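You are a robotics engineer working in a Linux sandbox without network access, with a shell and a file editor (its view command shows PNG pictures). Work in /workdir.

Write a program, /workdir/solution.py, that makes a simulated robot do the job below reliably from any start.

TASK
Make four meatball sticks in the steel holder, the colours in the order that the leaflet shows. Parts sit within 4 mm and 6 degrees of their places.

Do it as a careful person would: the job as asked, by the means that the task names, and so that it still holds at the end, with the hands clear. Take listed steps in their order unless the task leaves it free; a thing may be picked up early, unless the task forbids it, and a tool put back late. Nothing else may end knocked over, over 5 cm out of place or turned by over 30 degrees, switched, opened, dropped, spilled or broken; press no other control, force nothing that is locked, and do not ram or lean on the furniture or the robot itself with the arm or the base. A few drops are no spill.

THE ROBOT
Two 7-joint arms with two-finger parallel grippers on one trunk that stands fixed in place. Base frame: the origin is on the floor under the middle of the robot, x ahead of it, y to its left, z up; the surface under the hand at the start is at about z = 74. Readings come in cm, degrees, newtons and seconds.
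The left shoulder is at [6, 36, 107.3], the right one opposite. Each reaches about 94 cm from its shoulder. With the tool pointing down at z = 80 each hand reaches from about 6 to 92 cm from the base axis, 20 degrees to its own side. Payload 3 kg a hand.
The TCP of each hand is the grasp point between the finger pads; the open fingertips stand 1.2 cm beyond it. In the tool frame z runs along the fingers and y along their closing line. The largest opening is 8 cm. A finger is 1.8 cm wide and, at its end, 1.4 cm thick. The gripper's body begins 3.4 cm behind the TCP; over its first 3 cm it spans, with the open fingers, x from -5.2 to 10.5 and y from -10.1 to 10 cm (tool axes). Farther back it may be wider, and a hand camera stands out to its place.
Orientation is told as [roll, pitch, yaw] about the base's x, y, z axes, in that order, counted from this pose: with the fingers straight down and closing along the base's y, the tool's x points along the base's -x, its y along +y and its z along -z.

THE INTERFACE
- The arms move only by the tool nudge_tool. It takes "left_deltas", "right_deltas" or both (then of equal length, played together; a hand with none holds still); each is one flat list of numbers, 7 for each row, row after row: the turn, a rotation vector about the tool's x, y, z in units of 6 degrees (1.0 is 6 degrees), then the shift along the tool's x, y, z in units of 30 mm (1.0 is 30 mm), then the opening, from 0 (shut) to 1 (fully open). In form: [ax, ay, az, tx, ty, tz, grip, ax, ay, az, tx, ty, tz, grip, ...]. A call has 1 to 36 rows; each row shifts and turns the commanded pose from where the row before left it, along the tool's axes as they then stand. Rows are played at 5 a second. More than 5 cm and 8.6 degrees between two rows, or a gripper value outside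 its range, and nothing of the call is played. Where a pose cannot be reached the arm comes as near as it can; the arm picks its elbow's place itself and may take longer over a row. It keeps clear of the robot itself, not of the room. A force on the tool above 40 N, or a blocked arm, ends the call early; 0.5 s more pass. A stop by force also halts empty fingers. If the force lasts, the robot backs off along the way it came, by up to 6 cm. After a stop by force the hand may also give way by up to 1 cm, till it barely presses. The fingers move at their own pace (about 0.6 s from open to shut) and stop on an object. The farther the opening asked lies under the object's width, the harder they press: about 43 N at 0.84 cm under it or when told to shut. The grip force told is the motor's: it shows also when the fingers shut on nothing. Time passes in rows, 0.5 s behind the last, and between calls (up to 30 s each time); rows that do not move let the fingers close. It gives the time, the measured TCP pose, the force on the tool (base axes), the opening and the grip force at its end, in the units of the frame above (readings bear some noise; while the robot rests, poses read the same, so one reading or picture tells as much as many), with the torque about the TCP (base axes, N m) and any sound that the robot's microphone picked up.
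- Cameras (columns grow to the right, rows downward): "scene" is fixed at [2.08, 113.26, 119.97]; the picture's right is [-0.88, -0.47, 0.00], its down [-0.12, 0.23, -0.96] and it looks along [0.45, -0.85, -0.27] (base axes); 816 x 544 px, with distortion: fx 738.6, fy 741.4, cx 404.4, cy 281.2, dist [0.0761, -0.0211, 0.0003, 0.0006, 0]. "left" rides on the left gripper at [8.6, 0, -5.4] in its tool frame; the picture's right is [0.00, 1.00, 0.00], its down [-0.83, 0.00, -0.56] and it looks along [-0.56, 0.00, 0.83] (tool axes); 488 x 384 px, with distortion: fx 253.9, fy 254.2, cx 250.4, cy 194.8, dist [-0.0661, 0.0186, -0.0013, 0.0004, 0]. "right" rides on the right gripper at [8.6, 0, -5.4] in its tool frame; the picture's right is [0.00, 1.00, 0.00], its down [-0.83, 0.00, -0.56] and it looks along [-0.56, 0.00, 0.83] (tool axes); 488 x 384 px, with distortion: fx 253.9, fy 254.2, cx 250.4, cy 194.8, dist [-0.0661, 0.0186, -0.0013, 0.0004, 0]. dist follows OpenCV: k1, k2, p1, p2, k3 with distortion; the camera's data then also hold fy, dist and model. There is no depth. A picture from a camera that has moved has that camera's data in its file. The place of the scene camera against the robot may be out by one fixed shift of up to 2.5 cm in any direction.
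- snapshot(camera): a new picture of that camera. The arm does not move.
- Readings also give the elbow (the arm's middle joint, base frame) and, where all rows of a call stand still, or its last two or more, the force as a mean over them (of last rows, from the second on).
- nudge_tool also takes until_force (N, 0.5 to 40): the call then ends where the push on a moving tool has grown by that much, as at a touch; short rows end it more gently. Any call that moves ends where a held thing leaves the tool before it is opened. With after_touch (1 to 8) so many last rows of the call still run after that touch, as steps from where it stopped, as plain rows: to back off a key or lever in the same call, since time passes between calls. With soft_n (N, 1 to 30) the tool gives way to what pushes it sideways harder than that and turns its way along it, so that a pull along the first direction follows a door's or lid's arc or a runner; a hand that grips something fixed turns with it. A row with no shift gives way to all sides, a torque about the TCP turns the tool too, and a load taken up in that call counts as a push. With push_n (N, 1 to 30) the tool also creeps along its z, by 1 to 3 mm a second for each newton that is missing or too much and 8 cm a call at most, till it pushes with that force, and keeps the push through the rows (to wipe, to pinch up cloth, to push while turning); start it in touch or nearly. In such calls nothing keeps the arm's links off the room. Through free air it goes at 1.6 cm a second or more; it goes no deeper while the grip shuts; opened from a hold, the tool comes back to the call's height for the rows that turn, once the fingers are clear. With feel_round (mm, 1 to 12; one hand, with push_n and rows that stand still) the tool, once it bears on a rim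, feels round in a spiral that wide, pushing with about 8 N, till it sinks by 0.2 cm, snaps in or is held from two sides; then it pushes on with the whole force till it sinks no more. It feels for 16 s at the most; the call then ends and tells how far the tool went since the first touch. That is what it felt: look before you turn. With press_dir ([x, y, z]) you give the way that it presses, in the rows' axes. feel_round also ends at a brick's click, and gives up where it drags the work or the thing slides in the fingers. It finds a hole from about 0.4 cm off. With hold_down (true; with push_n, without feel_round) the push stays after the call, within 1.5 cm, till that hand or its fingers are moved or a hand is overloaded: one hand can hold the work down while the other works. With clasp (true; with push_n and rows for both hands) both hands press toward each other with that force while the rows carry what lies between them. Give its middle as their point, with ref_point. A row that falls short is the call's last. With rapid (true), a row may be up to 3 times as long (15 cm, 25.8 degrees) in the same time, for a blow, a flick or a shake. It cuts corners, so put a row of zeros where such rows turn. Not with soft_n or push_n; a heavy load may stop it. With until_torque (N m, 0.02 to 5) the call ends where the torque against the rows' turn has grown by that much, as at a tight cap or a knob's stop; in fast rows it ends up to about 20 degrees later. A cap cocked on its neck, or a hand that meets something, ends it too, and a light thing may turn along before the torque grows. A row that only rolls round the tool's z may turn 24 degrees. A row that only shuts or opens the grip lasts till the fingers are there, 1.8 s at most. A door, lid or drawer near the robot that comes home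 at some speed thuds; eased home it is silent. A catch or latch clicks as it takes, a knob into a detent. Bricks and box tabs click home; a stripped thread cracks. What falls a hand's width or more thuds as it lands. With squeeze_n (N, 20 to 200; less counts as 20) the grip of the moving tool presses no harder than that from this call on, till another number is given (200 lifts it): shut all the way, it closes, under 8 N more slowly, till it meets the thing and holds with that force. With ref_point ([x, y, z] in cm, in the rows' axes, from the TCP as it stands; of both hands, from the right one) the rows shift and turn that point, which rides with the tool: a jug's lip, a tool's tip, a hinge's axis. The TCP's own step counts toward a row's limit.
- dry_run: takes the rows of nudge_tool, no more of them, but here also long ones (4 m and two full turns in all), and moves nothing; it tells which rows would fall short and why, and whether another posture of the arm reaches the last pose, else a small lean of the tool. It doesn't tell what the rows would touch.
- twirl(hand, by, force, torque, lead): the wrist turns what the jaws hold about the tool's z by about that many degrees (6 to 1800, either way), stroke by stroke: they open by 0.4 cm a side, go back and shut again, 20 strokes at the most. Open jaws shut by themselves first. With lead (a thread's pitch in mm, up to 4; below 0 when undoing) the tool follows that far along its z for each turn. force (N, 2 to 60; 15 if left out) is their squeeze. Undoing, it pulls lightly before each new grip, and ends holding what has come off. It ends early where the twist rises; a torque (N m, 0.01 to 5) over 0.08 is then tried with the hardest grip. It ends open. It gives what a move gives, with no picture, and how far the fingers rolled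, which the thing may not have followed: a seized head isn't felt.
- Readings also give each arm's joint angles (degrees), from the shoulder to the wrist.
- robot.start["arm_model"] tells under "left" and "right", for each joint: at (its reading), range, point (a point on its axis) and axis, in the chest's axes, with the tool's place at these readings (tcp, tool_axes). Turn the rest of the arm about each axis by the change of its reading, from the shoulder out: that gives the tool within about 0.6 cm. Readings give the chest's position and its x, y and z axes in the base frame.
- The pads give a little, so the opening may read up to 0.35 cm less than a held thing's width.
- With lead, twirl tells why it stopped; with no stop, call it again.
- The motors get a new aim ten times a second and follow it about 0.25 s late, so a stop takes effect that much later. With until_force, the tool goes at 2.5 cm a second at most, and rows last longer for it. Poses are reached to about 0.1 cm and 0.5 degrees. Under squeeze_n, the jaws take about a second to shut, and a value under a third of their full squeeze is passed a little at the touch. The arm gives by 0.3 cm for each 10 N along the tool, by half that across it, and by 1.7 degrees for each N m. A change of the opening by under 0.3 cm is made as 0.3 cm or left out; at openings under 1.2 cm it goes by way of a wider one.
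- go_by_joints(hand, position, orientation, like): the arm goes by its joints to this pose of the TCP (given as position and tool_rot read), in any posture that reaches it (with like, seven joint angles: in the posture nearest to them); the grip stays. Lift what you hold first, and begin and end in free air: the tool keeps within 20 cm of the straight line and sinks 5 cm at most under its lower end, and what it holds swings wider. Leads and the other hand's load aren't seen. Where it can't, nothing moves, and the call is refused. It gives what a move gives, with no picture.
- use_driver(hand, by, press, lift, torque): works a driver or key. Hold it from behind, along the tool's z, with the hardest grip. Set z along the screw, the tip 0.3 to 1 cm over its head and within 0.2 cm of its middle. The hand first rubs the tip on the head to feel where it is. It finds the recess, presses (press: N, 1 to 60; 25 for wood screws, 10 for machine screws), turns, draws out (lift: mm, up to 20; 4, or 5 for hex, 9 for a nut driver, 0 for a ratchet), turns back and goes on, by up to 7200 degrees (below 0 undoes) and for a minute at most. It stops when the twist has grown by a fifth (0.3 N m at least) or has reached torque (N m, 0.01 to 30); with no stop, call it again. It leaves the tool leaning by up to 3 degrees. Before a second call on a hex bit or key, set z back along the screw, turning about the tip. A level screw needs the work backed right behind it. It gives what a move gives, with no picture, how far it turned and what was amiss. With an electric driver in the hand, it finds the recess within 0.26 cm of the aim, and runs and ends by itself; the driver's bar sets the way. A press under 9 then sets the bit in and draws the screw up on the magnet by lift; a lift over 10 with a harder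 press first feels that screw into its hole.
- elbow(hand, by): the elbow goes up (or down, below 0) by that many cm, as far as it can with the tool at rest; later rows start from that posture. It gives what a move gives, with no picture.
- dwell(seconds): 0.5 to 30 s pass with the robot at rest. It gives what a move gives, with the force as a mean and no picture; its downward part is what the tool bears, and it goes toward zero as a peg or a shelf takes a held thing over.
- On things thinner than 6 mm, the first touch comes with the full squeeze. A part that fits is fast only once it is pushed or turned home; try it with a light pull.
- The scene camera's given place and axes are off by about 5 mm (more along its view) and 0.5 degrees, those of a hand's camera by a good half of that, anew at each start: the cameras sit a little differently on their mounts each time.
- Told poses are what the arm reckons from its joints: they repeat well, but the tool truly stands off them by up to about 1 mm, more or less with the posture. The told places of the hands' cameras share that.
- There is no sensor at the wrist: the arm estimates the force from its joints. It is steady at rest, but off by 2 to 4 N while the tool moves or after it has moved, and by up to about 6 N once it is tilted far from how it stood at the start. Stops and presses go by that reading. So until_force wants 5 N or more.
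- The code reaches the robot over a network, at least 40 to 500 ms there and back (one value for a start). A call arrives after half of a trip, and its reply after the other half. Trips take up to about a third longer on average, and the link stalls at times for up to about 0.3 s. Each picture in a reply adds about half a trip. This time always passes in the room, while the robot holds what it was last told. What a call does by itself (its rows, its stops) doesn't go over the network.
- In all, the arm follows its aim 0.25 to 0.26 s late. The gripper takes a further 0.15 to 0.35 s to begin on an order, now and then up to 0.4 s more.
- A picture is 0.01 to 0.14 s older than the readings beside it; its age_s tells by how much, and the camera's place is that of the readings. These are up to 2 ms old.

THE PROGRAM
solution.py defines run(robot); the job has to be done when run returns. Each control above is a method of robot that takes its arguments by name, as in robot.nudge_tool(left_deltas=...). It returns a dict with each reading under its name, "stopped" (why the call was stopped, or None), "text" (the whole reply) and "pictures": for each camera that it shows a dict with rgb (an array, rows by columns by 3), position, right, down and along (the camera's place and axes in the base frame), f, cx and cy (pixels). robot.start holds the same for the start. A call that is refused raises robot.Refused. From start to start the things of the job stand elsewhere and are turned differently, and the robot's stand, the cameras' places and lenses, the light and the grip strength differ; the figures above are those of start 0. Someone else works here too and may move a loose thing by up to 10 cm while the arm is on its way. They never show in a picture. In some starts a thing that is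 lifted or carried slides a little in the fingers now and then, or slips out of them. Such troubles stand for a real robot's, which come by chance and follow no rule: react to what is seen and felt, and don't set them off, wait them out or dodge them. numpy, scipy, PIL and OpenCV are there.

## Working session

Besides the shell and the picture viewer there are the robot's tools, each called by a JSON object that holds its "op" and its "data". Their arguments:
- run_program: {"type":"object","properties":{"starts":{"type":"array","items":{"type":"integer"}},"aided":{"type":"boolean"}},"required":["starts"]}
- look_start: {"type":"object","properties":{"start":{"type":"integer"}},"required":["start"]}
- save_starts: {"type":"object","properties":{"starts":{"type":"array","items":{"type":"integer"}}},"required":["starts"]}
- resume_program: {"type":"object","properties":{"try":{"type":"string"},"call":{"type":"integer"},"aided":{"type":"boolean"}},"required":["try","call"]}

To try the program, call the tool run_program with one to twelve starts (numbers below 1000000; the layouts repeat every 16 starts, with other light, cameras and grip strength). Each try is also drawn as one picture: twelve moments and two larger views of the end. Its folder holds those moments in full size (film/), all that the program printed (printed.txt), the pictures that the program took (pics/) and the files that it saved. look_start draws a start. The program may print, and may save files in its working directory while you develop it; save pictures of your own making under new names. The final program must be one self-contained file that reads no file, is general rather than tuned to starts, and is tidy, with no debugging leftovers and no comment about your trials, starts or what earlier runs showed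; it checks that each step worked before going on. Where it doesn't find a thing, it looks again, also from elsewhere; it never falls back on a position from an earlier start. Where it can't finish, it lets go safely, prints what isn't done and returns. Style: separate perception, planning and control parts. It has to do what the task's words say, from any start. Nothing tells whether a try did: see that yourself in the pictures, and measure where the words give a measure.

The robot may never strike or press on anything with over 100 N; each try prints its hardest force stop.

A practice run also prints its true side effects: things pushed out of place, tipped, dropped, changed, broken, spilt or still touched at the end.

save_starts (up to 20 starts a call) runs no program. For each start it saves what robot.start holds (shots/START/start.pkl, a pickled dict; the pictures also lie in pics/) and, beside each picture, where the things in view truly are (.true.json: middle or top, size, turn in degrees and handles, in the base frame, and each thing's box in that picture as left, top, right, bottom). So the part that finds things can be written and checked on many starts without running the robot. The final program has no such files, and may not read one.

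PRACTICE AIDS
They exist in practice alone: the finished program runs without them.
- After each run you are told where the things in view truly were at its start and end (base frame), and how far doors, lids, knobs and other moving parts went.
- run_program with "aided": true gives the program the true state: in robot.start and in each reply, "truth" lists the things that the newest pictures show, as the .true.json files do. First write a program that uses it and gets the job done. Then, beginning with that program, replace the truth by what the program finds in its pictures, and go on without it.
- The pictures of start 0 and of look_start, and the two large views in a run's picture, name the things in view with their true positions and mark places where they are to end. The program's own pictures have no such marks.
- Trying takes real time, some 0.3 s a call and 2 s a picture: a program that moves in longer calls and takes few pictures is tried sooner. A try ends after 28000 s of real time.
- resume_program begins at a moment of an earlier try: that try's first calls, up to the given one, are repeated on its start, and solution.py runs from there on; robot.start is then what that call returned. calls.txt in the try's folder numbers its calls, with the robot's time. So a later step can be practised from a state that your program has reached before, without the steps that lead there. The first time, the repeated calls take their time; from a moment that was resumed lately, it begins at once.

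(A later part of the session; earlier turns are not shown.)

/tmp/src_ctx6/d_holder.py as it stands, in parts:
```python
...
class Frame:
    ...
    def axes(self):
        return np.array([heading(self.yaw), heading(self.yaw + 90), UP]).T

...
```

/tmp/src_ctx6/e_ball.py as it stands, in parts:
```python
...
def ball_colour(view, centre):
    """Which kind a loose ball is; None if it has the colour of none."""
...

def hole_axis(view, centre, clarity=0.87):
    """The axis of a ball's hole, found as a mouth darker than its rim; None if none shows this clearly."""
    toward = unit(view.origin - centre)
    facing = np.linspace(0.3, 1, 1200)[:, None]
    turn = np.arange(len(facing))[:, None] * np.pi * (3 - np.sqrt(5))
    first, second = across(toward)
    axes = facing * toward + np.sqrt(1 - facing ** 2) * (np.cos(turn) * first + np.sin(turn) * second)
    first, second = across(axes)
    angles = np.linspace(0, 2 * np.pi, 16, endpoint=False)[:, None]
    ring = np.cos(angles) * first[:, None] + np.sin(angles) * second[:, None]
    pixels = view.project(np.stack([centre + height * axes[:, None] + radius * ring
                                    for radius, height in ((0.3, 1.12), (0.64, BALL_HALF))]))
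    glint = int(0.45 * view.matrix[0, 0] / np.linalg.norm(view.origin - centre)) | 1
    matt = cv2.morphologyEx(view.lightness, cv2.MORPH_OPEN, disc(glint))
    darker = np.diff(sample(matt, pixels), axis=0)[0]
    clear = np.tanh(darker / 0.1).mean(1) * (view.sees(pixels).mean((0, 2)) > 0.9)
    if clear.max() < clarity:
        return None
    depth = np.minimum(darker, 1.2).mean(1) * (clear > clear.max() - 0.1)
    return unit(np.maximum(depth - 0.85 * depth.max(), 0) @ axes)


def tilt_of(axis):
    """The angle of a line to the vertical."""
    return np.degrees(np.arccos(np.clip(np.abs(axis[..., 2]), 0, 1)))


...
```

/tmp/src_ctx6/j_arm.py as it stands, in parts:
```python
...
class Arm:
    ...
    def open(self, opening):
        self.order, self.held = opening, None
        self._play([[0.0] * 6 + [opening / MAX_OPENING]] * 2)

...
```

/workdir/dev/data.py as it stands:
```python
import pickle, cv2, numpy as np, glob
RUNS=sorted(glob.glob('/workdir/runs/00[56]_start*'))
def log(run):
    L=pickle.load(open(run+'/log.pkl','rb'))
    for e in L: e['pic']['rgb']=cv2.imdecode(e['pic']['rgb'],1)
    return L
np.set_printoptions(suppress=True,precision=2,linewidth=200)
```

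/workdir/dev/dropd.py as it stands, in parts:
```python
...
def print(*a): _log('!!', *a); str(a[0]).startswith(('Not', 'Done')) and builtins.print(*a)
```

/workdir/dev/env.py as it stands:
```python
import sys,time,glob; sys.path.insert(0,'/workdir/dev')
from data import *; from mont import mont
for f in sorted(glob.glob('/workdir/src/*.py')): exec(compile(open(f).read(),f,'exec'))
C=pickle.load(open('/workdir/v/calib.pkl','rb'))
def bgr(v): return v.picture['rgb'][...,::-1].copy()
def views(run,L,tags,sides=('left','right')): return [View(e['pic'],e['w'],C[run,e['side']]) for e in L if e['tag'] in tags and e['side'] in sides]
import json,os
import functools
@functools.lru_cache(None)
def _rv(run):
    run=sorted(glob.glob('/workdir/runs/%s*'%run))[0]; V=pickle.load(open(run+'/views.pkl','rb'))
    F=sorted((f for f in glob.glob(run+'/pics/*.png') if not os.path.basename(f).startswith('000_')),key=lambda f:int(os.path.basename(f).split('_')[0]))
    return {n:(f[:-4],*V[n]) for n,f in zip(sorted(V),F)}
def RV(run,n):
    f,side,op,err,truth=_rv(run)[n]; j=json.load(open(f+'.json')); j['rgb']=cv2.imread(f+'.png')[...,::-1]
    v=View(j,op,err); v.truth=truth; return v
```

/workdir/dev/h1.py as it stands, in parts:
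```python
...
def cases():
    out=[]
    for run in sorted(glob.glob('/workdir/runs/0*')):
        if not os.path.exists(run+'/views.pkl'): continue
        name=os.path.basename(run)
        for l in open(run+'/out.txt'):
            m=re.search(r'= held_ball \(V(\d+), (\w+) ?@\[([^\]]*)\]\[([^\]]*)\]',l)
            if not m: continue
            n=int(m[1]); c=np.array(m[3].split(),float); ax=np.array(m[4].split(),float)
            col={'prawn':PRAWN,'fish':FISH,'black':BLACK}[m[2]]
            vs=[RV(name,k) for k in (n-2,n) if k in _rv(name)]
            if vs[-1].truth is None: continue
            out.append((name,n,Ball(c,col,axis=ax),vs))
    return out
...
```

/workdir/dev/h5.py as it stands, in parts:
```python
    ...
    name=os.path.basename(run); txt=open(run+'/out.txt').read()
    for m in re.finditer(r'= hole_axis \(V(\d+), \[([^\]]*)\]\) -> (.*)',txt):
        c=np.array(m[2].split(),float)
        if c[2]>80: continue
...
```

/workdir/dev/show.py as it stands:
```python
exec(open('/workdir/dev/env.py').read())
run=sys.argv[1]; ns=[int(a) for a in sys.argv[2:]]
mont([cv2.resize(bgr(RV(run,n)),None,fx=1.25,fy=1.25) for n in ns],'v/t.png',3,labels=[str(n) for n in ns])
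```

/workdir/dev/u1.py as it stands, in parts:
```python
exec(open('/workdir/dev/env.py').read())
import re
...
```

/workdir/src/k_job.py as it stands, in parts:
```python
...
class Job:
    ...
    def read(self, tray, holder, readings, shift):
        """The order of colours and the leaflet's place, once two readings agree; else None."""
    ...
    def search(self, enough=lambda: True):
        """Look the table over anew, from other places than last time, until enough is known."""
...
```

{"op": "run_program", "data": {"starts": [100,101,102,103,104,105,106,107], "aided": false}}

```text
start 100: the program ran to its end; ended at 537 s after 391 calls; force stops 0; side effects: none; picture: runs/020_start100/film.png
truly, at the start (base frame, cm): bamboo stick middle [71.9, 14.3, 81.9], turned -90.0 degrees; bamboo stick middle [71.9, 8.3, 81.9], turned -90.0 degrees; bamboo stick middle [71.5, 2.3, 81.9], turned -90.0 degrees; bamboo stick middle [71.4, -4.2, 81.9], turned -90.0 degrees; pierced black meatball middle [57.2, -24.4, 76.1], turned 8.0 degrees; pierced fish ball middle [70.0, -9.9, 76.1], turned 25.0 degrees; pierced prawn ball middle [59.9, 26.4, 76.1], turned -7.0 degrees; pierced black meatball middle [41.3, 30.0, 75.2], turned -169.0 degrees; pierced fish ball middle [76.2, 41.8, 75.2], turned -14.0 degrees; pierced prawn ball middle [64.7, 34.8, 76.1], turned -165.0 degrees; pierced black meatball middle [53.7, -14.8, 76.1], turned -161.0 degrees; pierced prawn ball middle [59.7, -31.3, 75.2], turned -77.0 degrees; pierced prawn ball middle [46.4, 21.4, 75.2], turned -117.0 degrees; pierced black meatball middle [61.7, -12.1, 76.1], turned -4.0 degrees; pierced fish ball middle [67.2, 8.7, 76.1], turned -24.0 degrees; pierced fish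 ball middle [72.5, -20.3, 76.1], turned -61.0 degrees
truly, at the end (base frame, cm): bamboo stick middle [60.7, 14.7, 83.3], turned -89.0 degrees; bamboo stick middle [60.7, 8.2, 83.3], turned -88.0 degrees; bamboo stick middle [60.6, 1.8, 83.3], turned -91.0 degrees; bamboo stick middle [60.7, -4.7, 83.3], turned -88.0 degrees; pierced black meatball middle [60.7, -4.7, 80.5], turned -81.0 degrees; pierced fish ball middle [60.6, 1.8, 85.4], turned -6.0 degrees; pierced prawn ball middle [60.7, 8.2, 83.0], turned 23.0 degrees; pierced black meatball middle [60.6, 14.7, 80.5], turned -169.0 degrees; pierced fish ball middle [60.7, 14.7, 83.0], turned -72.0 degrees; pierced prawn ball middle [60.8, 14.7, 85.4], turned -75.0 degrees; pierced black meatball middle [60.7, 1.7, 83.0], turned -160.0 degrees; pierced prawn ball middle [60.8, -4.6, 83.0], turned 13.0 degrees; pierced prawn ball middle [60.6, 1.8, 80.5], turned -116.0 degrees; pierced black meatball middle [60.6, 8.3, 85.4], turned 40.0 degrees; pierced fish ball middle [60.7, 8.2, 80.5], turned 158.0 degrees; pierced fish ball middle [60.7, -4.7, 85.4], turned -61.0 degrees
Done: four meatball sticks stand in the holder.

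start 101: the program ran to its end; ended at 641 s after 500 calls; force stops 0; side effects: none; picture: runs/020_start101/film.png
truly, at the start (base frame, cm): bamboo stick middle [81.9, 9.3, 81.9], turned -90.0 degrees; bamboo stick middle [81.9, 3.3, 81.9], turned -90.0 degrees; bamboo stick middle [81.5, -2.7, 81.9], turned -90.0 degrees; bamboo stick middle [81.4, -9.2, 81.9], turned -90.0 degrees; pierced black meatball middle [58.6, -25.0, 75.3], turned 97.0 degrees; pierced fish ball middle [91.5, -36.9, 75.2], turned -23.0 degrees; pierced prawn ball middle [55.8, 9.4, 75.2], turned -114.0 degrees; pierced black meatball middle [53.5, 26.5, 75.2], turned 122.0 degrees; pierced fish ball middle [77.8, 4.8, 76.1], turned -1.0 degrees; pierced prawn ball middle [72.8, 25.9, 76.1], turned 170.0 degrees; pierced black meatball middle [67.6, -28.8, 76.1], turned 28.0 degrees; pierced prawn ball middle [75.8, -27.1, 76.1], turned 176.0 degrees; pierced prawn ball middle [58.6, -14.0, 75.2], turned -124.0 degrees; pierced black meatball middle [90.5, -30.7, 75.2], turned -118.0 degrees; pierced fish ball middle [81.5, 21.2, 76.1], turned -73.0 degrees; pierced fish ball middle [84.5, -31.0, 76.1], turned 90.0 degrees
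truly, at the end (base frame, cm): bamboo stick middle [70.6, 9.8, 83.3], turned -66.0 degrees; bamboo stick middle [70.6, 3.3, 83.3], turned -89.0 degrees; bamboo stick middle [70.6, -3.1, 83.3], turned -90.0 degrees; bamboo stick middle [70.7, -9.6, 83.3], turned -92.0 degrees; pierced black meatball middle [70.6, -3.1, 83.0], turned -112.0 degrees; pierced fish ball middle [70.6, -3.0, 85.4], turned 128.0 degrees; pierced prawn ball middle [70.6, 3.4, 83.0], turned -113.0 degrees; pierced black meatball middle [70.6, 9.8, 80.5], turned 121.0 degrees; pierced fish ball middle [70.5, 9.8, 83.0], turned 179.0 degrees; pierced prawn ball middle [70.5, 9.9, 85.4], turned 169.0 degrees; pierced black meatball middle [70.6, -9.7, 80.5], turned -48.0 degrees; pierced prawn ball middle [70.8, -9.7, 83.0], turned 173.0 degrees; pierced prawn ball middle [70.6, -3.1, 80.5], turned -124.0 degrees; pierced black meatball middle [70.6, 3.3, 85.4], turned -112.0 degrees; pierced fish ball middle [70.6, 3.4, 80.5], turned -61.0 degrees; pierced fish ball middle [70.8, -9.5, 85.4], turned 89.0 degrees
a black meatball has turned in the fingers
Done: four meatball sticks stand in the holder.

start 102: the program ran to its end; ended at 593 s after 399 calls; force stops 0; side effects: none; picture: runs/020_start102/film.png
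truly, at the start (base frame, cm): bamboo stick middle [72.0, -0.7, 81.9], turned -90.0 degrees; bamboo stick middle [72.0, -6.7, 81.9], turned -90.0 degrees; bamboo stick middle [72.0, -12.7, 81.9], turned -90.0 degrees; bamboo stick middle [71.4, -19.2, 81.9], turned -90.0 degrees; pierced black meatball middle [53.3, -35.3, 76.1], turned -174.0 degrees; pierced fish ball middle [66.9, -31.1, 76.1], turned -33.0 degrees; pierced prawn ball middle [62.5, 7.3, 76.1], turned -32.0 degrees; pierced black meatball middle [59.2, 14.8, 76.1], turned -136.0 degrees; pierced fish ball middle [68.8, 20.0, 76.1], turned 38.0 degrees; pierced prawn ball middle [63.3, 21.6, 76.2], turned -40.0 degrees; pierced black meatball middle [55.4, -30.2, 76.1], turned 123.0 degrees; pierced prawn ball middle [60.7, -27.8, 76.1], turned -90.0 degrees; pierced prawn ball middle [46.0, 2.5, 75.2], turned 1.0 degrees; pierced black meatball middle [70.1, -40.3, 76.1], turned 17.0 degrees; pierced fish ball middle [71.9, 28.0, 75.2], turned 8.0 degrees; pierced fish ball middle [80.8, -36.6, 75.2], turned 137.0 degrees
truly, at the end (base frame, cm): bamboo stick middle [60.7, -0.2, 83.3], turned -85.0 degrees; bamboo stick middle [60.6, -6.7, 83.3], turned -90.0 degrees; bamboo stick middle [60.6, -13.2, 83.3], turned -89.0 degrees; bamboo stick middle [60.6, -19.7, 83.3], turned -90.0 degrees; pierced black meatball middle [60.6, -13.2, 83.0], turned -84.0 degrees; pierced fish ball middle [60.6, -6.7, 80.5], turned -19.0 degrees; pierced prawn ball middle [60.5, -6.8, 83.0], turned -76.0 degrees; pierced black meatball middle [60.7, -0.2, 80.5], turned -136.0 degrees; pierced fish ball middle [60.6, -13.2, 85.4], turned 113.0 degrees; pierced prawn ball middle [60.7, -0.3, 85.4], turned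 -41.0 degrees; pierced black meatball middle [60.6, -6.7, 85.4], turned 105.0 degrees; pierced prawn ball middle [60.6, -19.8, 83.0], turned -68.0 degrees; pierced prawn ball middle [60.6, -13.2, 80.5], turned 1.0 degrees; pierced black meatball middle [60.6, -19.7, 80.5], turned 108.0 degrees; pierced fish ball middle [60.7, -0.2, 83.0], turned -35.0 degrees; pierced fish ball middle [60.6, -19.7, 85.4], turned 121.0 degrees
the fingers did not get hold of a part
a prawn ball is not where it was
Done: four meatball sticks stand in the holder.

start 103: the program ran to its end; ended at 513 s after 400 calls; force stops 0; side effects: none; picture: runs/020_start103/film.png
truly, at the start (base frame, cm): bamboo stick middle [72.0, 4.3, 81.9], turned -90.0 degrees; bamboo stick middle [72.0, -1.7, 81.9], turned -90.0 degrees; bamboo stick middle [71.4, -7.7, 81.9], turned -90.0 degrees; bamboo stick middle [71.4, -14.2, 81.9], turned -90.0 degrees; pierced black meatball middle [55.1, -32.8, 76.1], turned -76.0 degrees; pierced fish ball middle [74.2, -20.5, 76.1], turned 93.0 degrees; pierced prawn ball middle [54.5, 8.8, 76.1], turned 146.0 degrees; pierced black meatball middle [42.4, 19.3, 75.2], turned -16.0 degrees; pierced fish ball middle [68.9, 9.1, 76.1], turned -113.0 degrees; pierced prawn ball middle [64.7, 19.8, 76.1], turned 151.0 degrees; pierced black meatball middle [55.3, -27.5, 76.1], turned -23.0 degrees; pierced prawn ball middle [61.3, -27.9, 76.1], turned -109.0 degrees; pierced prawn ball middle [38.5, 8.8, 75.2], turned -119.0 degrees; pierced black meatball middle [73.4, -32.2, 76.1], turned 156.0 degrees; pierced fish ball middle [75.4, 14.7, 76.1], turned 113.0 degrees; pierced fish ball middle [62.3, -41.6, 75.2], turned 112.0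 degrees
truly, at the end (base frame, cm): bamboo stick middle [60.6, 4.8, 83.3], turned -91.0 degrees; bamboo stick middle [60.7, -1.7, 83.3], turned -89.0 degrees; bamboo stick middle [60.7, -8.2, 83.3], turned -99.0 degrees; bamboo stick middle [60.6, -14.8, 83.3], turned -91.0 degrees; pierced black meatball middle [60.6, -14.7, 80.5], turned -91.0 degrees; pierced fish ball middle [60.6, -8.2, 85.4], turned 93.0 degrees; pierced prawn ball middle [60.7, -8.3, 80.5], turned 146.0 degrees; pierced black meatball middle [60.6, 4.8, 80.5], turned -16.0 degrees; pierced fish ball middle [60.7, -1.7, 80.5], turned -98.0 degrees; pierced prawn ball middle [60.6, 4.8, 85.4], turned 152.0 degrees; pierced black meatball middle [60.6, -1.8, 85.4], turned -22.0 degrees; pierced prawn ball middle [60.6, -14.8, 83.0], turned -108.0 degrees; pierced prawn ball middle [60.7, -1.7, 83.0], turned -118.0 degrees; pierced black meatball middle [60.6, -8.2, 83.0], turned 156.0 degrees; pierced fish ball middle [60.6, 4.8, 83.0], turned 113.0 degrees; pierced fish ball middle [60.6, -14.7, 85.4], turned 36.0 degrees
the fingers did not get hold of a part
a prawn ball is not where it was
Done: four meatball sticks stand in the holder.

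start 104: the program ran to its end; ended at 494 s after 392 calls; force stops 0; side effects: none; picture: runs/020_start104/film.png
truly, at the start (base frame, cm): bamboo stick middle [71.9, 9.3, 81.9], turned -90.0 degrees; bamboo stick middle [71.9, 3.3, 81.9], turned -90.0 degrees; bamboo stick middle [71.5, -2.7, 81.9], turned -90.0 degrees; bamboo stick middle [71.4, -9.3, 81.9], turned -90.0 degrees; pierced black meatball middle [56.7, -27.5, 76.1], turned -90.0 degrees; pierced fish ball middle [67.2, -7.1, 76.1], turned -10.0 degrees; pierced prawn ball middle [47.6, 18.8, 75.2], turned 95.0 degrees; pierced black meatball middle [55.4, 38.8, 75.2], turned -112.0 degrees; pierced fish ball middle [72.0, 36.5, 75.2], turned -81.0 degrees; pierced prawn ball middle [65.9, 29.4, 76.1], turned -99.0 degrees; pierced black meatball middle [54.1, -20.4, 76.1], turned 57.0 degrees; pierced prawn ball middle [59.6, -36.9, 75.2], turned 118.0 degrees; pierced prawn ball middle [53.5, 16.1, 76.1], turned 28.0 degrees; pierced black meatball middle [61.6, -20.5, 76.1], turned -126.0 degrees; pierced fish ball middle [80.7, 32.8, 75.2], turned 171.0 degrees; pierced fish ball middle [70.6, -17.5, 76.1], turned -100.0 degrees
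truly, at the end (base frame, cm): bamboo stick middle [60.7, 9.8, 83.3], turned -90.0 degrees; bamboo stick middle [60.6, 3.3, 83.3], turned -87.0 degrees; bamboo stick middle [60.6, -3.2, 83.3], turned -89.0 degrees; bamboo stick middle [60.6, -9.7, 83.3], turned -89.0 degrees; pierced black meatball middle [60.7, -9.7, 80.5], turned -90.0 degrees; pierced fish ball middle [60.7, -3.2, 85.4], turned 155.0 degrees; pierced prawn ball middle [60.6, 3.3, 83.0], turned 95.0 degrees; pierced black meatball middle [60.6, 9.8, 80.5], turned -113.0 degrees; pierced fish ball middle [60.7, 9.8, 83.0], turned 9.0 degrees; pierced prawn ball middle [60.7, 9.7, 85.4], turned -10.0 degrees; pierced black meatball middle [60.5, 3.3, 85.4], turned 65.0 degrees; pierced prawn ball middle [60.6, -9.7, 83.0], turned -166.0 degrees; pierced prawn ball middle [60.6, -3.2, 80.5], turned 28.0 degrees; pierced black meatball middle [60.6, -3.2, 83.0], turned -80.0 degrees; pierced fish ball middle [60.7, 3.3, 80.5], turned -174.0 degrees; pierced fish ball middle [60.5, -9.7, 85.4], turned -101.0 degrees
Done: four meatball sticks stand in the holder.

start 105: the program ran to its end; ended at 538 s after 409 calls; force stops 0; side effects: none; picture: runs/020_start105/film.png
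truly, at the start (base frame, cm): bamboo stick middle [76.9, -5.7, 81.9], turned -90.0 degrees; bamboo stick middle [76.9, -11.7, 81.9], turned -90.0 degrees; bamboo stick middle [76.5, -17.7, 81.9], turned -90.0 degrees; bamboo stick middle [76.4, -24.2, 81.9], turned -90.0 degrees; pierced black meatball middle [61.7, -42.5, 76.1], turned -90.0 degrees; pierced fish ball middle [82.1, -51.1, 75.2], turned 48.0 degrees; pierced prawn ball middle [58.5, 3.3, 76.1], turned 67.0 degrees; pierced black meatball middle [47.1, 13.2, 75.2], turned -90.0 degrees; pierced fish ball middle [86.6, 18.7, 75.2], turned -167.0 degrees; pierced prawn ball middle [67.7, 9.9, 76.1], turned 57.0 degrees; pierced black meatball middle [54.2, -43.5, 75.3], turned 87.0 degrees; pierced prawn ball middle [76.8, -34.9, 76.1], turned 177.0 degrees; pierced prawn ball middle [45.2, -4.8, 75.2], turned -128.0 degrees; pierced black meatball middle [66.1, -51.5, 75.2], turned -123.0 degrees; pierced fish ball middle [73.2, -3.2, 76.1], turned -16.0 degrees; pierced fish ball middle [87.0, -43.9, 75.2], turned 171.0 degrees
truly, at the end (base frame, cm): bamboo stick middle [65.6, -5.2, 83.3], turned -89.0 degrees; bamboo stick middle [65.7, -11.7, 83.3], turned -87.0 degrees; bamboo stick middle [65.7, -18.2, 83.3], turned -92.0 degrees; bamboo stick middle [65.7, -24.7, 83.3], turned -90.0 degrees; pierced black meatball middle [65.6, -18.2, 83.0], turned -89.0 degrees; pierced fish ball middle [65.6, -24.7, 85.4], turned 93.0 degrees; pierced prawn ball middle [65.6, -11.7, 83.0], turned 67.0 degrees; pierced black meatball middle [65.7, -5.2, 80.5], turned -90.0 degrees; pierced fish ball middle [65.6, -5.2, 83.0], turned -153.0 degrees; pierced prawn ball middle [65.6, -5.3, 85.4], turned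 59.0 degrees; pierced black meatball middle [65.6, -11.7, 85.4], turned 83.0 degrees; pierced prawn ball middle [65.6, -24.7, 83.0], turned 177.0 degrees; pierced prawn ball middle [65.6, -18.2, 80.5], turned -124.0 degrees; pierced black meatball middle [65.7, -24.7, 80.5], turned -30.0 degrees; pierced fish ball middle [65.7, -11.6, 80.5], turned 162.0 degrees; pierced fish ball middle [65.6, -18.1, 85.4], turned 156.0 degrees
Done: four meatball sticks stand in the holder.

start 106: the program ran to its end; ended at 503 s after 399 calls; force stops 0; side effects: none; picture: runs/020_start106/film.png
truly, at the start (base frame, cm): bamboo stick middle [76.9, 4.3, 81.9], turned -90.0 degrees; bamboo stick middle [76.9, -1.7, 81.9], turned -90.0 degrees; bamboo stick middle [76.5, -7.7, 81.9], turned -90.0 degrees; bamboo stick middle [76.4, -14.2, 81.9], turned -90.0 degrees; pierced black meatball middle [60.9, -33.5, 76.1], turned -44.0 degrees; pierced fish ball middle [70.4, -33.7, 76.1], turned 59.0 degrees; pierced prawn ball middle [68.4, 15.2, 76.1], turned -177.0 degrees; pierced black meatball middle [65.4, 21.5, 76.1], turned -123.0 degrees; pierced fish ball middle [76.8, 11.0, 76.1], turned 119.0 degrees; pierced prawn ball middle [69.4, 26.6, 76.1], turned -86.0 degrees; pierced black meatball middle [58.7, -25.2, 76.1], turned 23.0 degrees; pierced prawn ball middle [67.8, -41.8, 75.2], turned -156.0 degrees; pierced prawn ball middle [47.8, 8.2, 75.2], turned 104.0 degrees; pierced black meatball middle [86.7, -31.1, 75.2], turned 159.0 degrees; pierced fish ball middle [78.9, 17.8, 76.1], turned -128.0 degrees; pierced fish ball middle [77.7, -34.1, 76.1], turned -55.0 degrees
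truly, at the end (base frame, cm): bamboo stick middle [65.7, 4.8, 83.3], turned -71.0 degrees; bamboo stick middle [65.7, -1.6, 83.3], turned -45.0 degrees; bamboo stick middle [65.6, -8.3, 83.3], turned -90.0 degrees; bamboo stick middle [65.5, -14.8, 83.3], turned -89.0 degrees; pierced black meatball middle [65.6, -14.8, 80.5], turned 1.0 degrees; pierced fish ball middle [65.6, -8.3, 85.4], turned -18.0 degrees; pierced prawn ball middle [65.7, -1.6, 83.0], turned 152.0 degrees; pierced black meatball middle [65.6, 4.8, 80.5], turned -122.0 degrees; pierced fish ball middle [65.7, -1.6, 80.5], turned 118.0 degrees; pierced prawn ball middle [65.7, 4.8, 85.4], turned -85.0 degrees; pierced black meatball middle [65.6, -1.6, 85.4], turned 23.0 degrees; pierced prawn ball middle [65.5, -14.7, 83.0], turned -80.0 degrees; pierced prawn ball middle [65.6, -8.2, 80.5], turned 105.0 degrees; pierced black meatball middle [65.6, -8.3, 83.0], turned 113.0 degrees; pierced fish ball middle [65.8, 4.7, 83.0], turned -127.0 degrees; pierced fish ball middle [65.5, -14.8, 85.4], turned -12.0 degrees
Done: four meatball sticks stand in the holder.

start 107: the program ran to its end; ended at 473 s after 387 calls; force stops 0; side effects: none; picture: runs/020_start107/film.png
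truly, at the start (base frame, cm): bamboo stick middle [77.0, -5.7, 81.9], turned -90.0 degrees; bamboo stick middle [77.0, -11.7, 81.9], turned -90.0 degrees; bamboo stick middle [76.4, -17.7, 81.9], turned -90.0 degrees; bamboo stick middle [76.4, -24.3, 81.9], turned -90.0 degrees; pierced black meatball middle [58.1, -37.2, 76.2], turned 140.0 degrees; pierced fish ball middle [80.3, -24.0, 76.1], turned 171.0 degrees; pierced prawn ball middle [48.8, -3.6, 75.2], turned 166.0 degrees; pierced black meatball middle [59.3, 11.4, 76.1], turned -47.0 degrees; pierced fish ball middle [75.3, 22.5, 75.2], turned -134.0 degrees; pierced prawn ball middle [66.6, 11.8, 76.1], turned -149.0 degrees; pierced black meatball middle [62.7, -36.3, 76.1], turned 88.0 degrees; pierced prawn ball middle [72.2, -51.3, 75.2], turned 40.0 degrees; pierced prawn ball middle [68.3, 2.3, 76.1], turned -40.0 degrees; pierced black meatball middle [74.8, -35.7, 76.1], turned 89.0 degrees; pierced fish ball middle [71.8, -11.7, 76.1], turned -93.0 degrees; pierced fish ball middle [78.6, -40.6, 76.1], turned 159.0 degrees
truly, at the end (base frame, cm): bamboo stick middle [65.7, -5.3, 83.3], turned -73.0 degrees; bamboo stick middle [65.6, -11.7, 83.3], turned -92.0 degrees; bamboo stick middle [65.6, -18.3, 83.3], turned -88.0 degrees; bamboo stick middle [65.7, -24.8, 83.3], turned -88.0 degrees; pierced black meatball middle [65.6, -18.3, 83.0], turned -128.0 degrees; pierced fish ball middle [65.6, -18.2, 85.4], turned 171.0 degrees; pierced prawn ball middle [65.6, -18.2, 80.5], turned 164.0 degrees; pierced black meatball middle [65.6, -5.2, 80.5], turned -46.0 degrees; pierced fish ball middle [65.6, -5.3, 83.0], turned -73.0 degrees; pierced prawn ball middle [65.7, -5.3, 85.4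], turned -150.0 degrees; pierced black meatball middle [65.7, -24.9, 80.5], turned 59.0 degrees; pierced prawn ball middle [65.6, -24.8, 83.0], turned 129.0 degrees; pierced prawn ball middle [65.6, -11.7, 83.0], turned -145.0 degrees; pierced black meatball middle [65.7, -11.7, 85.4], turned 105.0 degrees; pierced fish ball middle [65.6, -11.8, 80.5], turned 86.0 degrees; pierced fish ball middle [65.7, -24.8, 85.4], turned 158.0 degrees
Done: four meatball sticks stand in the holder.
```

```bash
cd /workdir; ls runs/020_start101; cat runs/020_start101/printed.txt | tail -3; for s in 100 101 102 103 104 105 106 107; do echo == $s; grep -n "!!\|DRY\|heard\|> search\|> stand_up\|> push" runs/020_start$s/out.txt | cut -c1-200; tail -1 runs/020_start$s/out.txt; done
```

```text
calls.txt
film
film.png
out.txt
pics
printed.txt
solution.py
views.pkl
a black meatball has turned in the fingers
Done: four meatball sticks stand in the holder.
== 100
557:!! Done: four meatball sticks stand in the holder.
real 450.40696597099304 cpu 25.614557661
== 101
365:  > stand_up (Plan(24 black@[ 58.67 -24.87  75.12] right pick [ 58.76 -25.05  75.67   0.     0.     0.  ] place [0. 0.])) t=352
551:!! a black meatball has turned in the fingers
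572:    > search () t=540
702:!! Done: four meatball sticks stand in the holder.
real 526.8400981426239 cpu 27.007713701
== 102
299:!! the fingers did not get hold of a part
306:!! a prawn ball is not where it was
578:!! Done: four meatball sticks stand in the holder.
real 469.38814663887024 cpu 26.187116086
== 103
392:!! the fingers did not get hold of a part
399:!! a prawn ball is not where it was
579:!! Done: four meatball sticks stand in the holder.
real 427.5849606990814 cpu 25.670789531
== 104
556:!! Done: four meatball sticks stand in the holder.
real 416.2567596435547 cpu 24.266695461
== 105
323:  > stand_up (Plan(1 black@[ 54.29 -43.36  75.22][-0.95  0.04  0.32] right pick [ 54.24 -43.38  75.77   0.     0.     0.  ] place [0. 0.])) t=300
409:  > stand_up (Plan(18 fish @[86.7  18.73 75.22] left pick [ 86.68  18.86  75.76   0.   -20.   -15.  ] place [-20.   0.])) t=382
594:!! Done: four meatball sticks stand in the holder.
real 450.11312103271484 cpu 24.094588664
== 106
567:!! Done: four meatball sticks stand in the holder.
real 444.037823677063 cpu 22.836754532
== 107
556:!! Done: four meatball sticks stand in the holder.
real 418.35452461242676 cpu 26.939638303
```

View /workdir/runs/020_start101/film.png

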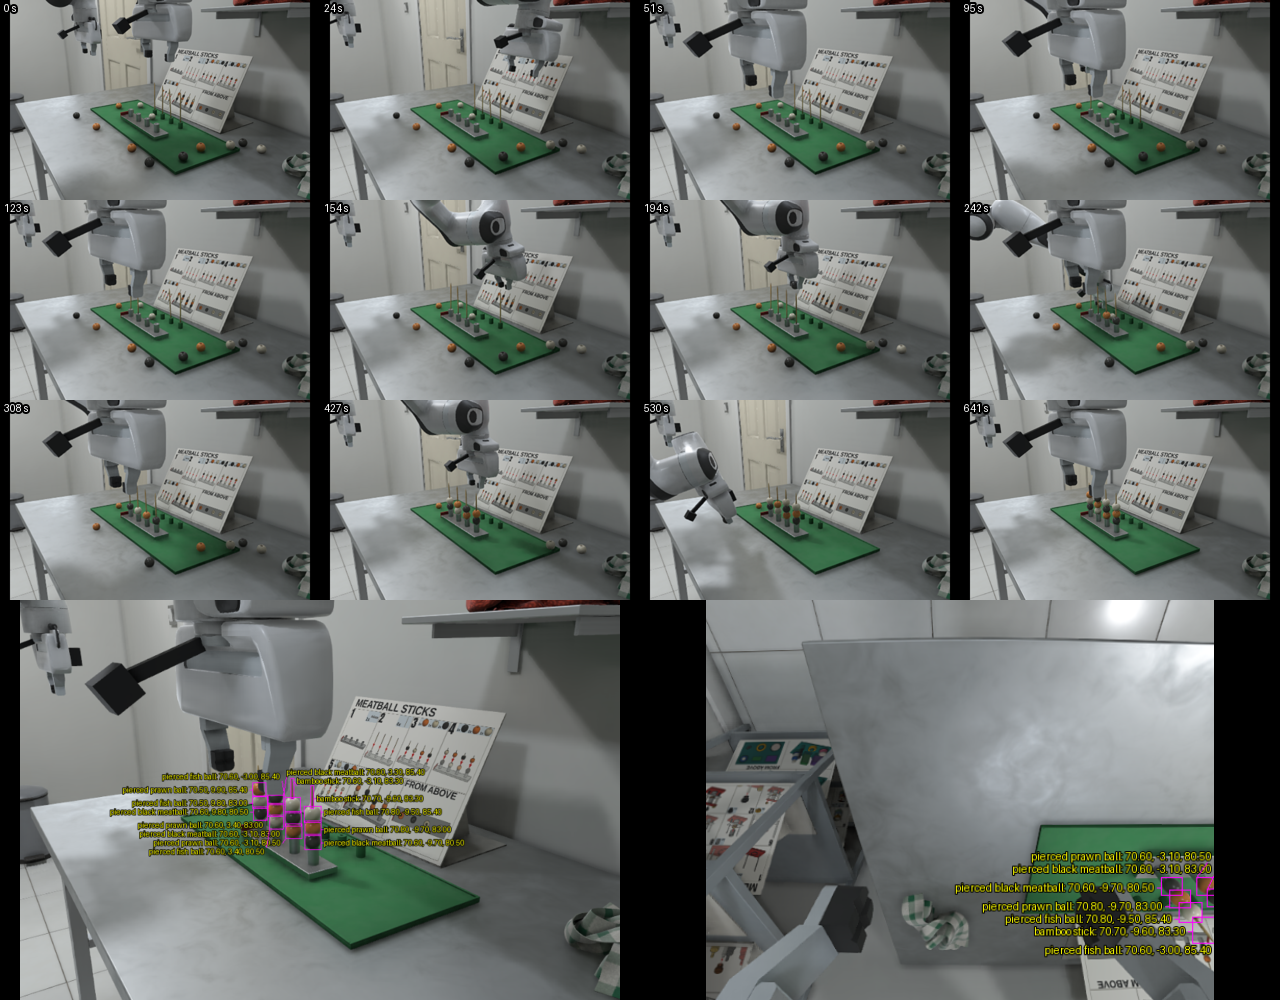

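```bash
cd /workdir && sed -n 528,570p runs/020_start101/out.txt | cut -c1-220; echo; sed -n 404,432p runs/020_start105/out.txt | cut -c1-220; du -sh runs; df -h /workdir | tail -1
```

```text
  = stack_reaches  -> True
> add_ball (1) t=505
  = plan_ball  -> Plan(28 black@[ 90.55 -30.6   75.12] right pick [ 90.36 -30.6   75.66   0.   -20.     0.  ] place [-20.   0.])
  > examine (Plan(28 black@[ 90.55 -30.6   75.12] right pick [ 90.36 -30.6   75.66   0.   -20.     0.  ] place [-20.   0.])) t=505
      #379 r 17  [90.39, -30.69, 82.96] [-0.4, -19.9, 0.3] w 4.59 [0.6, -0.6, -0.2] 
      look V380 [ 90.43 -30.6   82.91] []
    = hole_axis (V380, [ 90.69 -30.68  75.12]) -> [0.02 0.05 1.  ]
  > take_ball  t=510
      #381 r 1  [90.42, -30.61, 82.58] [0.1, -20.3, 0.2] w 4.59 [1.8, -0.9, -0.6] 
      #382 r 1  [90.54, -30.65, 82.7] [-0.1, -19.7, -0.3] w 4.59 [2.7, -1.5, -0.5] 
    > grasp ([ 90.5  -30.68  75.66   0.   -20.     0.  ], 2.80) t=513
        #383 r 16 F [90.48, -30.67, 75.73] [0.0, -20.0, 0.1] w 4.59 [0.6, -0.9, -0.1] 
        #384 r 1  [90.47, -30.67, 75.71] [0.0, -20.0, 0.1] w 2.5 [0.6, -0.9, -0.1] 
      #385 r 3  [90.43, -30.68, 82.68] [0.0, -20.0, 0.1] w 2.48 [2.2, -0.2, -0.6] 
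  > thread_ball (1, [ 70.67   3.4   90.22   0.   -20.     0.  ]) t=520
    > measure_stick  t=520
        #387 r 23  [69.11, 0.21, 94.84] [0.3, -20.1, -0.2] w 2.48 [0.0, 0.5, 0.6] 
        look V388 [69.13  0.3  94.87] []
        #389 r 3  [68.96, 6.54, 94.92] [0.2, -20.2, -0.1] w 2.48 [1.2, -0.1, -0.2] 
        look V390 [69.    6.62 95.  ] []
    = measure_stick  -> (S[70.72  3.36 76.24]>[70.57  3.49 90.24], V390)
      = hole_axis (V390, [69.23  6.62 94.41]) -> [-0.58  0.11 -0.81]
    = held_ball (V390, black@[-0.01 -0.    0.63][-0.34  0.   -0.94]) -> black@[-0.01  0.    0.63][0.82 0.1  0.56]
!! a black meatball has turned in the fingers
  > let_go () t=527
    > set_ball_down () t=527
      = plan_set_down  -> [ 49.53   0.    75.81   0.   -20.     0.  ]
        #392 r 9  [49.5, -0.17, 82.94] [-0.4, -20.1, 0.1] w 2.48 [1.3, -0.3, 0.2] 
        #393 r 2  [49.57, 0.0, 77.33] [0.1, -19.8, -0.2] w 2.48 [1.2, -1.5, -0.8] 
        #394 r 6 F [49.41, 0.13, 75.74] [-0.1, -20.1, 0.4] w 2.48 [1.3, -0.5, 1.3] 
        #395 r 2  [49.41, 0.12, 75.74] [-0.2, -20.1, 0.4] w 4.57 [1.3, -0.6, 1.3] 
        #396 r 3  [49.49, 0.0, 82.7] [-0.2, -20.1, 0.5] w 4.57 [1.3, -0.7, 0.0] 
  > stack_reaches (1, 2) t=535
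      #398 r 7  [63.68, 3.41, 93.89] [0.0, -9.7, -0.1] w 4.57 [0.0, -1.3, 0.3] 
      look V399 [63.7   3.49 93.92] []
    = ball_shown_at (V399, [70.7   3.41 85.24]) -> False
      #401 r 3  [59.73, 8.34, 95.01] [0.0, -10.0, -0.1] w 4.57 [0.6, -1.0, -0.6] 
      look V402 [59.77  8.45 95.04] []
    = ball_shown_at (V402, [70.7   3.41 85.24]) -> False
      #404 r 4  [61.7, -1.48, 96.94] [0.2, -10.1, -0.1] w 4.57 [1.6, -0.6, -0.1] 
      look V405 [61.78 -1.46 96.97] []
    = ball_shown_at (V405, [70.7   3.41 85.24]) -> False
  = stack_reaches  -> False

  > examine (Plan(18 fish @[86.86 18.82 75.22] left pick [ 86.68  18.86  75.76   0.   -20.   -15.  ] place [-20.   0.])) t=373
      #290 r 13  [41.92, -44.89, 104.2] [0.1, 0.3, 0.0] w 3.94 [0.1, 0.1, -0.2] 
      #292 l 19  [86.7, 18.9, 82.89] [-0.1, -19.8, -14.8] w 4.6 [-1.3, 0.2, 0.1] 
      look V293 [86.72 18.93 82.86] []
    = hole_axis (V293, [86.7  18.73 75.22]) -> None
  > stand_up (Plan(18 fish @[86.7  18.73 75.22] left pick [ 86.68  18.86  75.76   0.   -20.   -15.  ] place [-20.   0.])) t=382
    = plan_hole_look  -> Plan(-38 fish @[86.7  18.73 75.22] left pick [ 86.51  18.53  75.7    0.   -30.    45.  ] place None)
    > examine (Plan(-38 fish @[86.7  18.73 75.22] left pick [ 86.51  18.53  75.7    0.   -30.    45.  ] place None)) t=382
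        #295 l 8  [86.44, 18.52, 82.63] [-0.5, -30.2, 45.3] w 4.6 [-1.3, 0.6, 1.1] 
        look V296 [86.44 18.51 82.59] []
      = hole_axis (V296, [86.66 18.78 75.22]) -> [-0.07  0.02  1.  ]
> add_ball (0) t=385
  = plan_ball  -> Plan(14 fish @[86.66 18.78 75.22][-0.07  0.02  1.  ] left pick [ 86.48  18.83  75.76   0.   -20.   -15.  ] place [-20.   0.])
  > examine (Plan(14 fish @[86.66 18.78 75.22][-0.07  0.02  1.  ] left pick [ 86.48  18.83  75.76   0.   -20.   -15.  ] place [-20.   0.])) t=385
      #298 l 8  [86.53, 18.76, 82.67] [0.2, -19.9, -15.4] w 4.6 [-0.6, -1.2, 0.7] 
      look V299 [86.53 18.81 82.66] []
    = hole_axis (V299, [86.67 18.74 75.22]) -> None
  > take_ball  t=389
      #300 l 1  [86.48, 18.85, 82.8] [0.2, -19.9, -14.9] w 4.6 [0.5, -0.3, -0.5] 
    > grasp ([ 86.49  18.78  75.76   0.   -20.   -15.  ], 2.80) t=391
        #301 l 16 F [86.46, 18.76, 75.78] [-0.2, -20.0, -15.2] w 4.6 [0.0, 0.5, 0.9] 
        #302 l 1  [86.46, 18.73, 75.78] [-0.2, -20.0, -15.2] w 2.5 [0.3, 0.3, 0.8] 
      #303 l 3  [86.41, 18.77, 82.81] [-0.2, -20.0, -15.2] w 2.5 [1.0, -0.2, 1.0] 
  > thread_ball (0, [ 65.71  -5.16  90.32   0.   -20.     0.  ]) t=398
    > measure_stick  t=398
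        #305 l 11  [64.1, -2.02, 95.08] [0.0, -19.9, 0.4] w 2.5 [-0.8, 0.6, -1.0] 
        look V306 [64.14 -2.02 95.05] []
        #307 l 3  [64.03, -8.37, 94.99] [-0.1, -19.9, -0.1] w 2.5 [-0.7, 2.3, 1.3] 
        look V308 [63.99 -8.37 94.98] []
2.2G	runs
/dev/vda        252G  3.7G   78G   5% /
```

```bash
cd /workdir && python dev/show.py 020_start101 380 388 390 && sed -n 600,640p runs/020_start101/out.txt | cut -c1-200 | grep "hole_axis\|held_ball\|plan_ball"
```

```text
  = plan_ball  -> Plan(0 black@[49.47  0.32 75.12] left pick [49.47  0.32 75.67  0.    0.    0.  ] place [0. 0.])
    = hole_axis (V445, [49.56  0.26 75.12]) -> [0.04 0.04 1.  ]
      = hole_axis (V454, [70.63  6.61 94.58]) -> [0.09 0.   1.  ]
    = held_ball (V454, black@[0.07 0.   0.58][-0.01 -0.   -1.  ]) -> black@[0.06 0.   0.5 ][-0.01 -0.   -1.  ]
```

View /workdir/v/t.png

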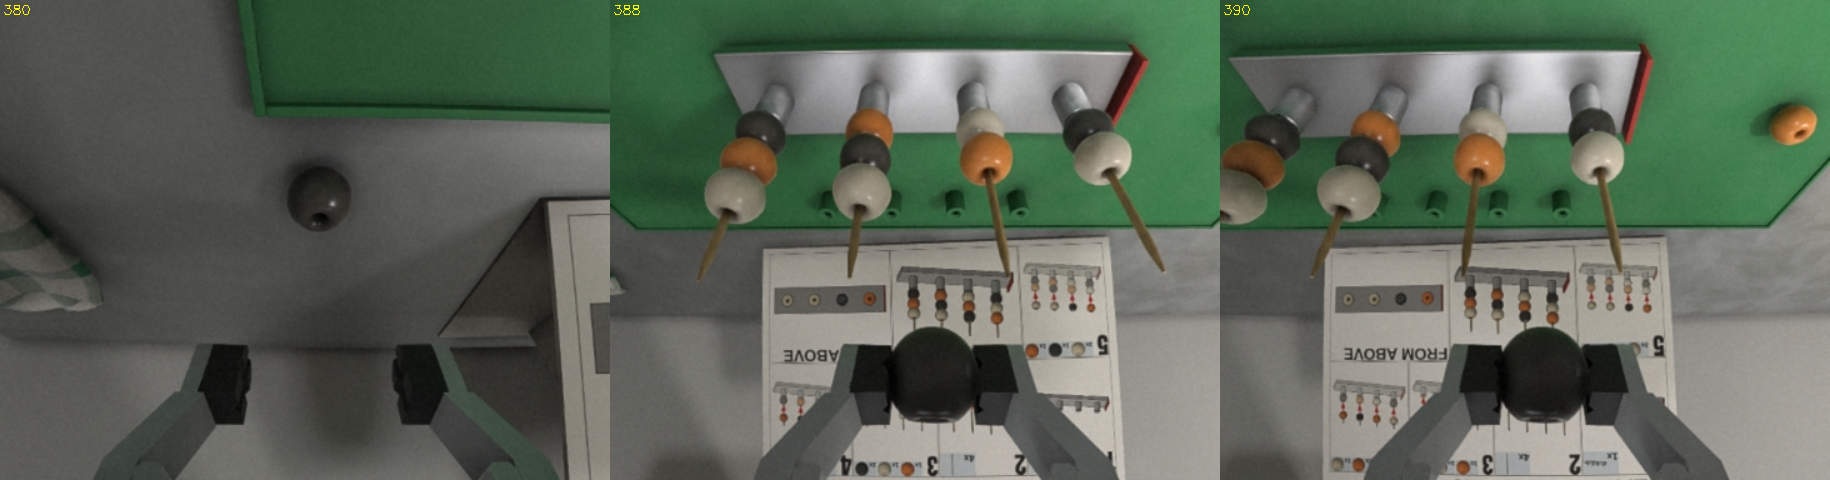

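```bash
cd /workdir && cat dev/env.py | head -30; cat > dev/h7.py <<'EOF'
exec(open('/workdir/dev/env.py').read())
import re,inspect
src=open('/workdir/src/e_ball.py').read(); a=src.index('def hole_axis'); b=src.index('    if clear.max() < clarity')
exec(src[a:b].replace('def hole_axis','def scores')+"    k=clear.argmax(); return clear[k], np.minimum(darker,1.2).mean(1)[clear>clear.max()-0.1].max(), axes[k]\n")
for d in sorted(glob.glob('/workdir/runs/%s*'%sys.argv[1])):
    name=d.split('/')[-1]; t=open(d+'/out.txt').read()
    for m in re.finditer(r'hole_axis \(V(\d+), \[([^\]]*)\]\) -> (.*)\n(.*)',t):
        v=RV(name,int(m[1])); c=np.array(m[2].split(),float); cl,dp,ax=scores(v,c)
        held='held_ball' in m[4]; col=re.search(r'(\w+) ?@',m[4])[1] if held else ball_colour(v,c)
        print(name,m[1],'held' if held else 'loose',str(col)[:5],'%.2f %.2f tilt %.0f'%(cl,dp,tilt_of(ax)))
EOF
python dev/h7.py 020 > /tmp/h7.txt; python - <<'EOF'
import numpy as np,collections
G=collections.defaultdict(list)
for l in open('/tmp/h7.txt'):
    p=l.split(); G[(p[2],p[3],'up' if int(p[7])<16 else 'tilt')].append((float(p[4]),float(p[5])))
for k in sorted(G): print(k,len(G[k]),sorted(G[k])[:40] if k[2]=='tilt' else (np.percentile(G[k],[0,10,50],axis=0).round(2).tolist()))
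EOF
```

```text
import sys,time,glob; sys.path.insert(0,'/workdir/dev')
from data import *; from mont import mont
for f in sorted(glob.glob('/workdir/src/*.py')): exec(compile(open(f).read(),f,'exec'))
C=pickle.load(open('/workdir/v/calib.pkl','rb'))
def bgr(v): return v.picture['rgb'][...,::-1].copy()
def views(run,L,tags,sides=('left','right')): return [View(e['pic'],e['w'],C[run,e['side']]) for e in L if e['tag'] in tags and e['side'] in sides]
import json,os
import functools
@functools.lru_cache(None)
def _rv(run):
    run=sorted(glob.glob('/workdir/runs/%s*'%run))[0]; V=pickle.load(open(run+'/views.pkl','rb'))
    F=sorted((f for f in glob.glob(run+'/pics/*.png') if not os.path.basename(f).startswith('000_')),key=lambda f:int(os.path.basename(f).split('_')[0]))
    return {n:(f[:-4],*V[n]) for n,f in zip(sorted(V),F)}
def RV(run,n):
    f,side,op,err,truth=_rv(run)[n]; j=json.load(open(f+'.json')); j['rgb']=cv2.imread(f+'.png')[...,::-1]
    v=View(j,op,err); v.truth=truth; return v
('held', 'black', 'up') 33 [[0.84, 0.37], [0.99, 0.41], [1.0, 0.52]]
('held', 'fish', 'up') 32 [[0.5, 0.13], [0.69, 0.19], [0.95, 0.25]]
('held', 'prawn', 'up') 32 [[0.88, 0.19], [0.92, 0.2], [0.98, 0.26]]
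('loose', 'black', 'tilt') 5 [(0.7, 0.19), (0.95, 0.27), (0.99, 0.35), (1.0, 0.41), (1.0, 0.62)]
('loose', 'black', 'up') 33 [[0.99, 0.45], [1.0, 0.48], [1.0, 0.56]]
('loose', 'fish', 'up') 35 [[0.81, 0.22], [0.98, 0.36], [1.0, 0.47]]
('loose', 'prawn', 'up') 34 [[0.98, 0.36], [0.99, 0.38], [1.0, 0.42]]
```

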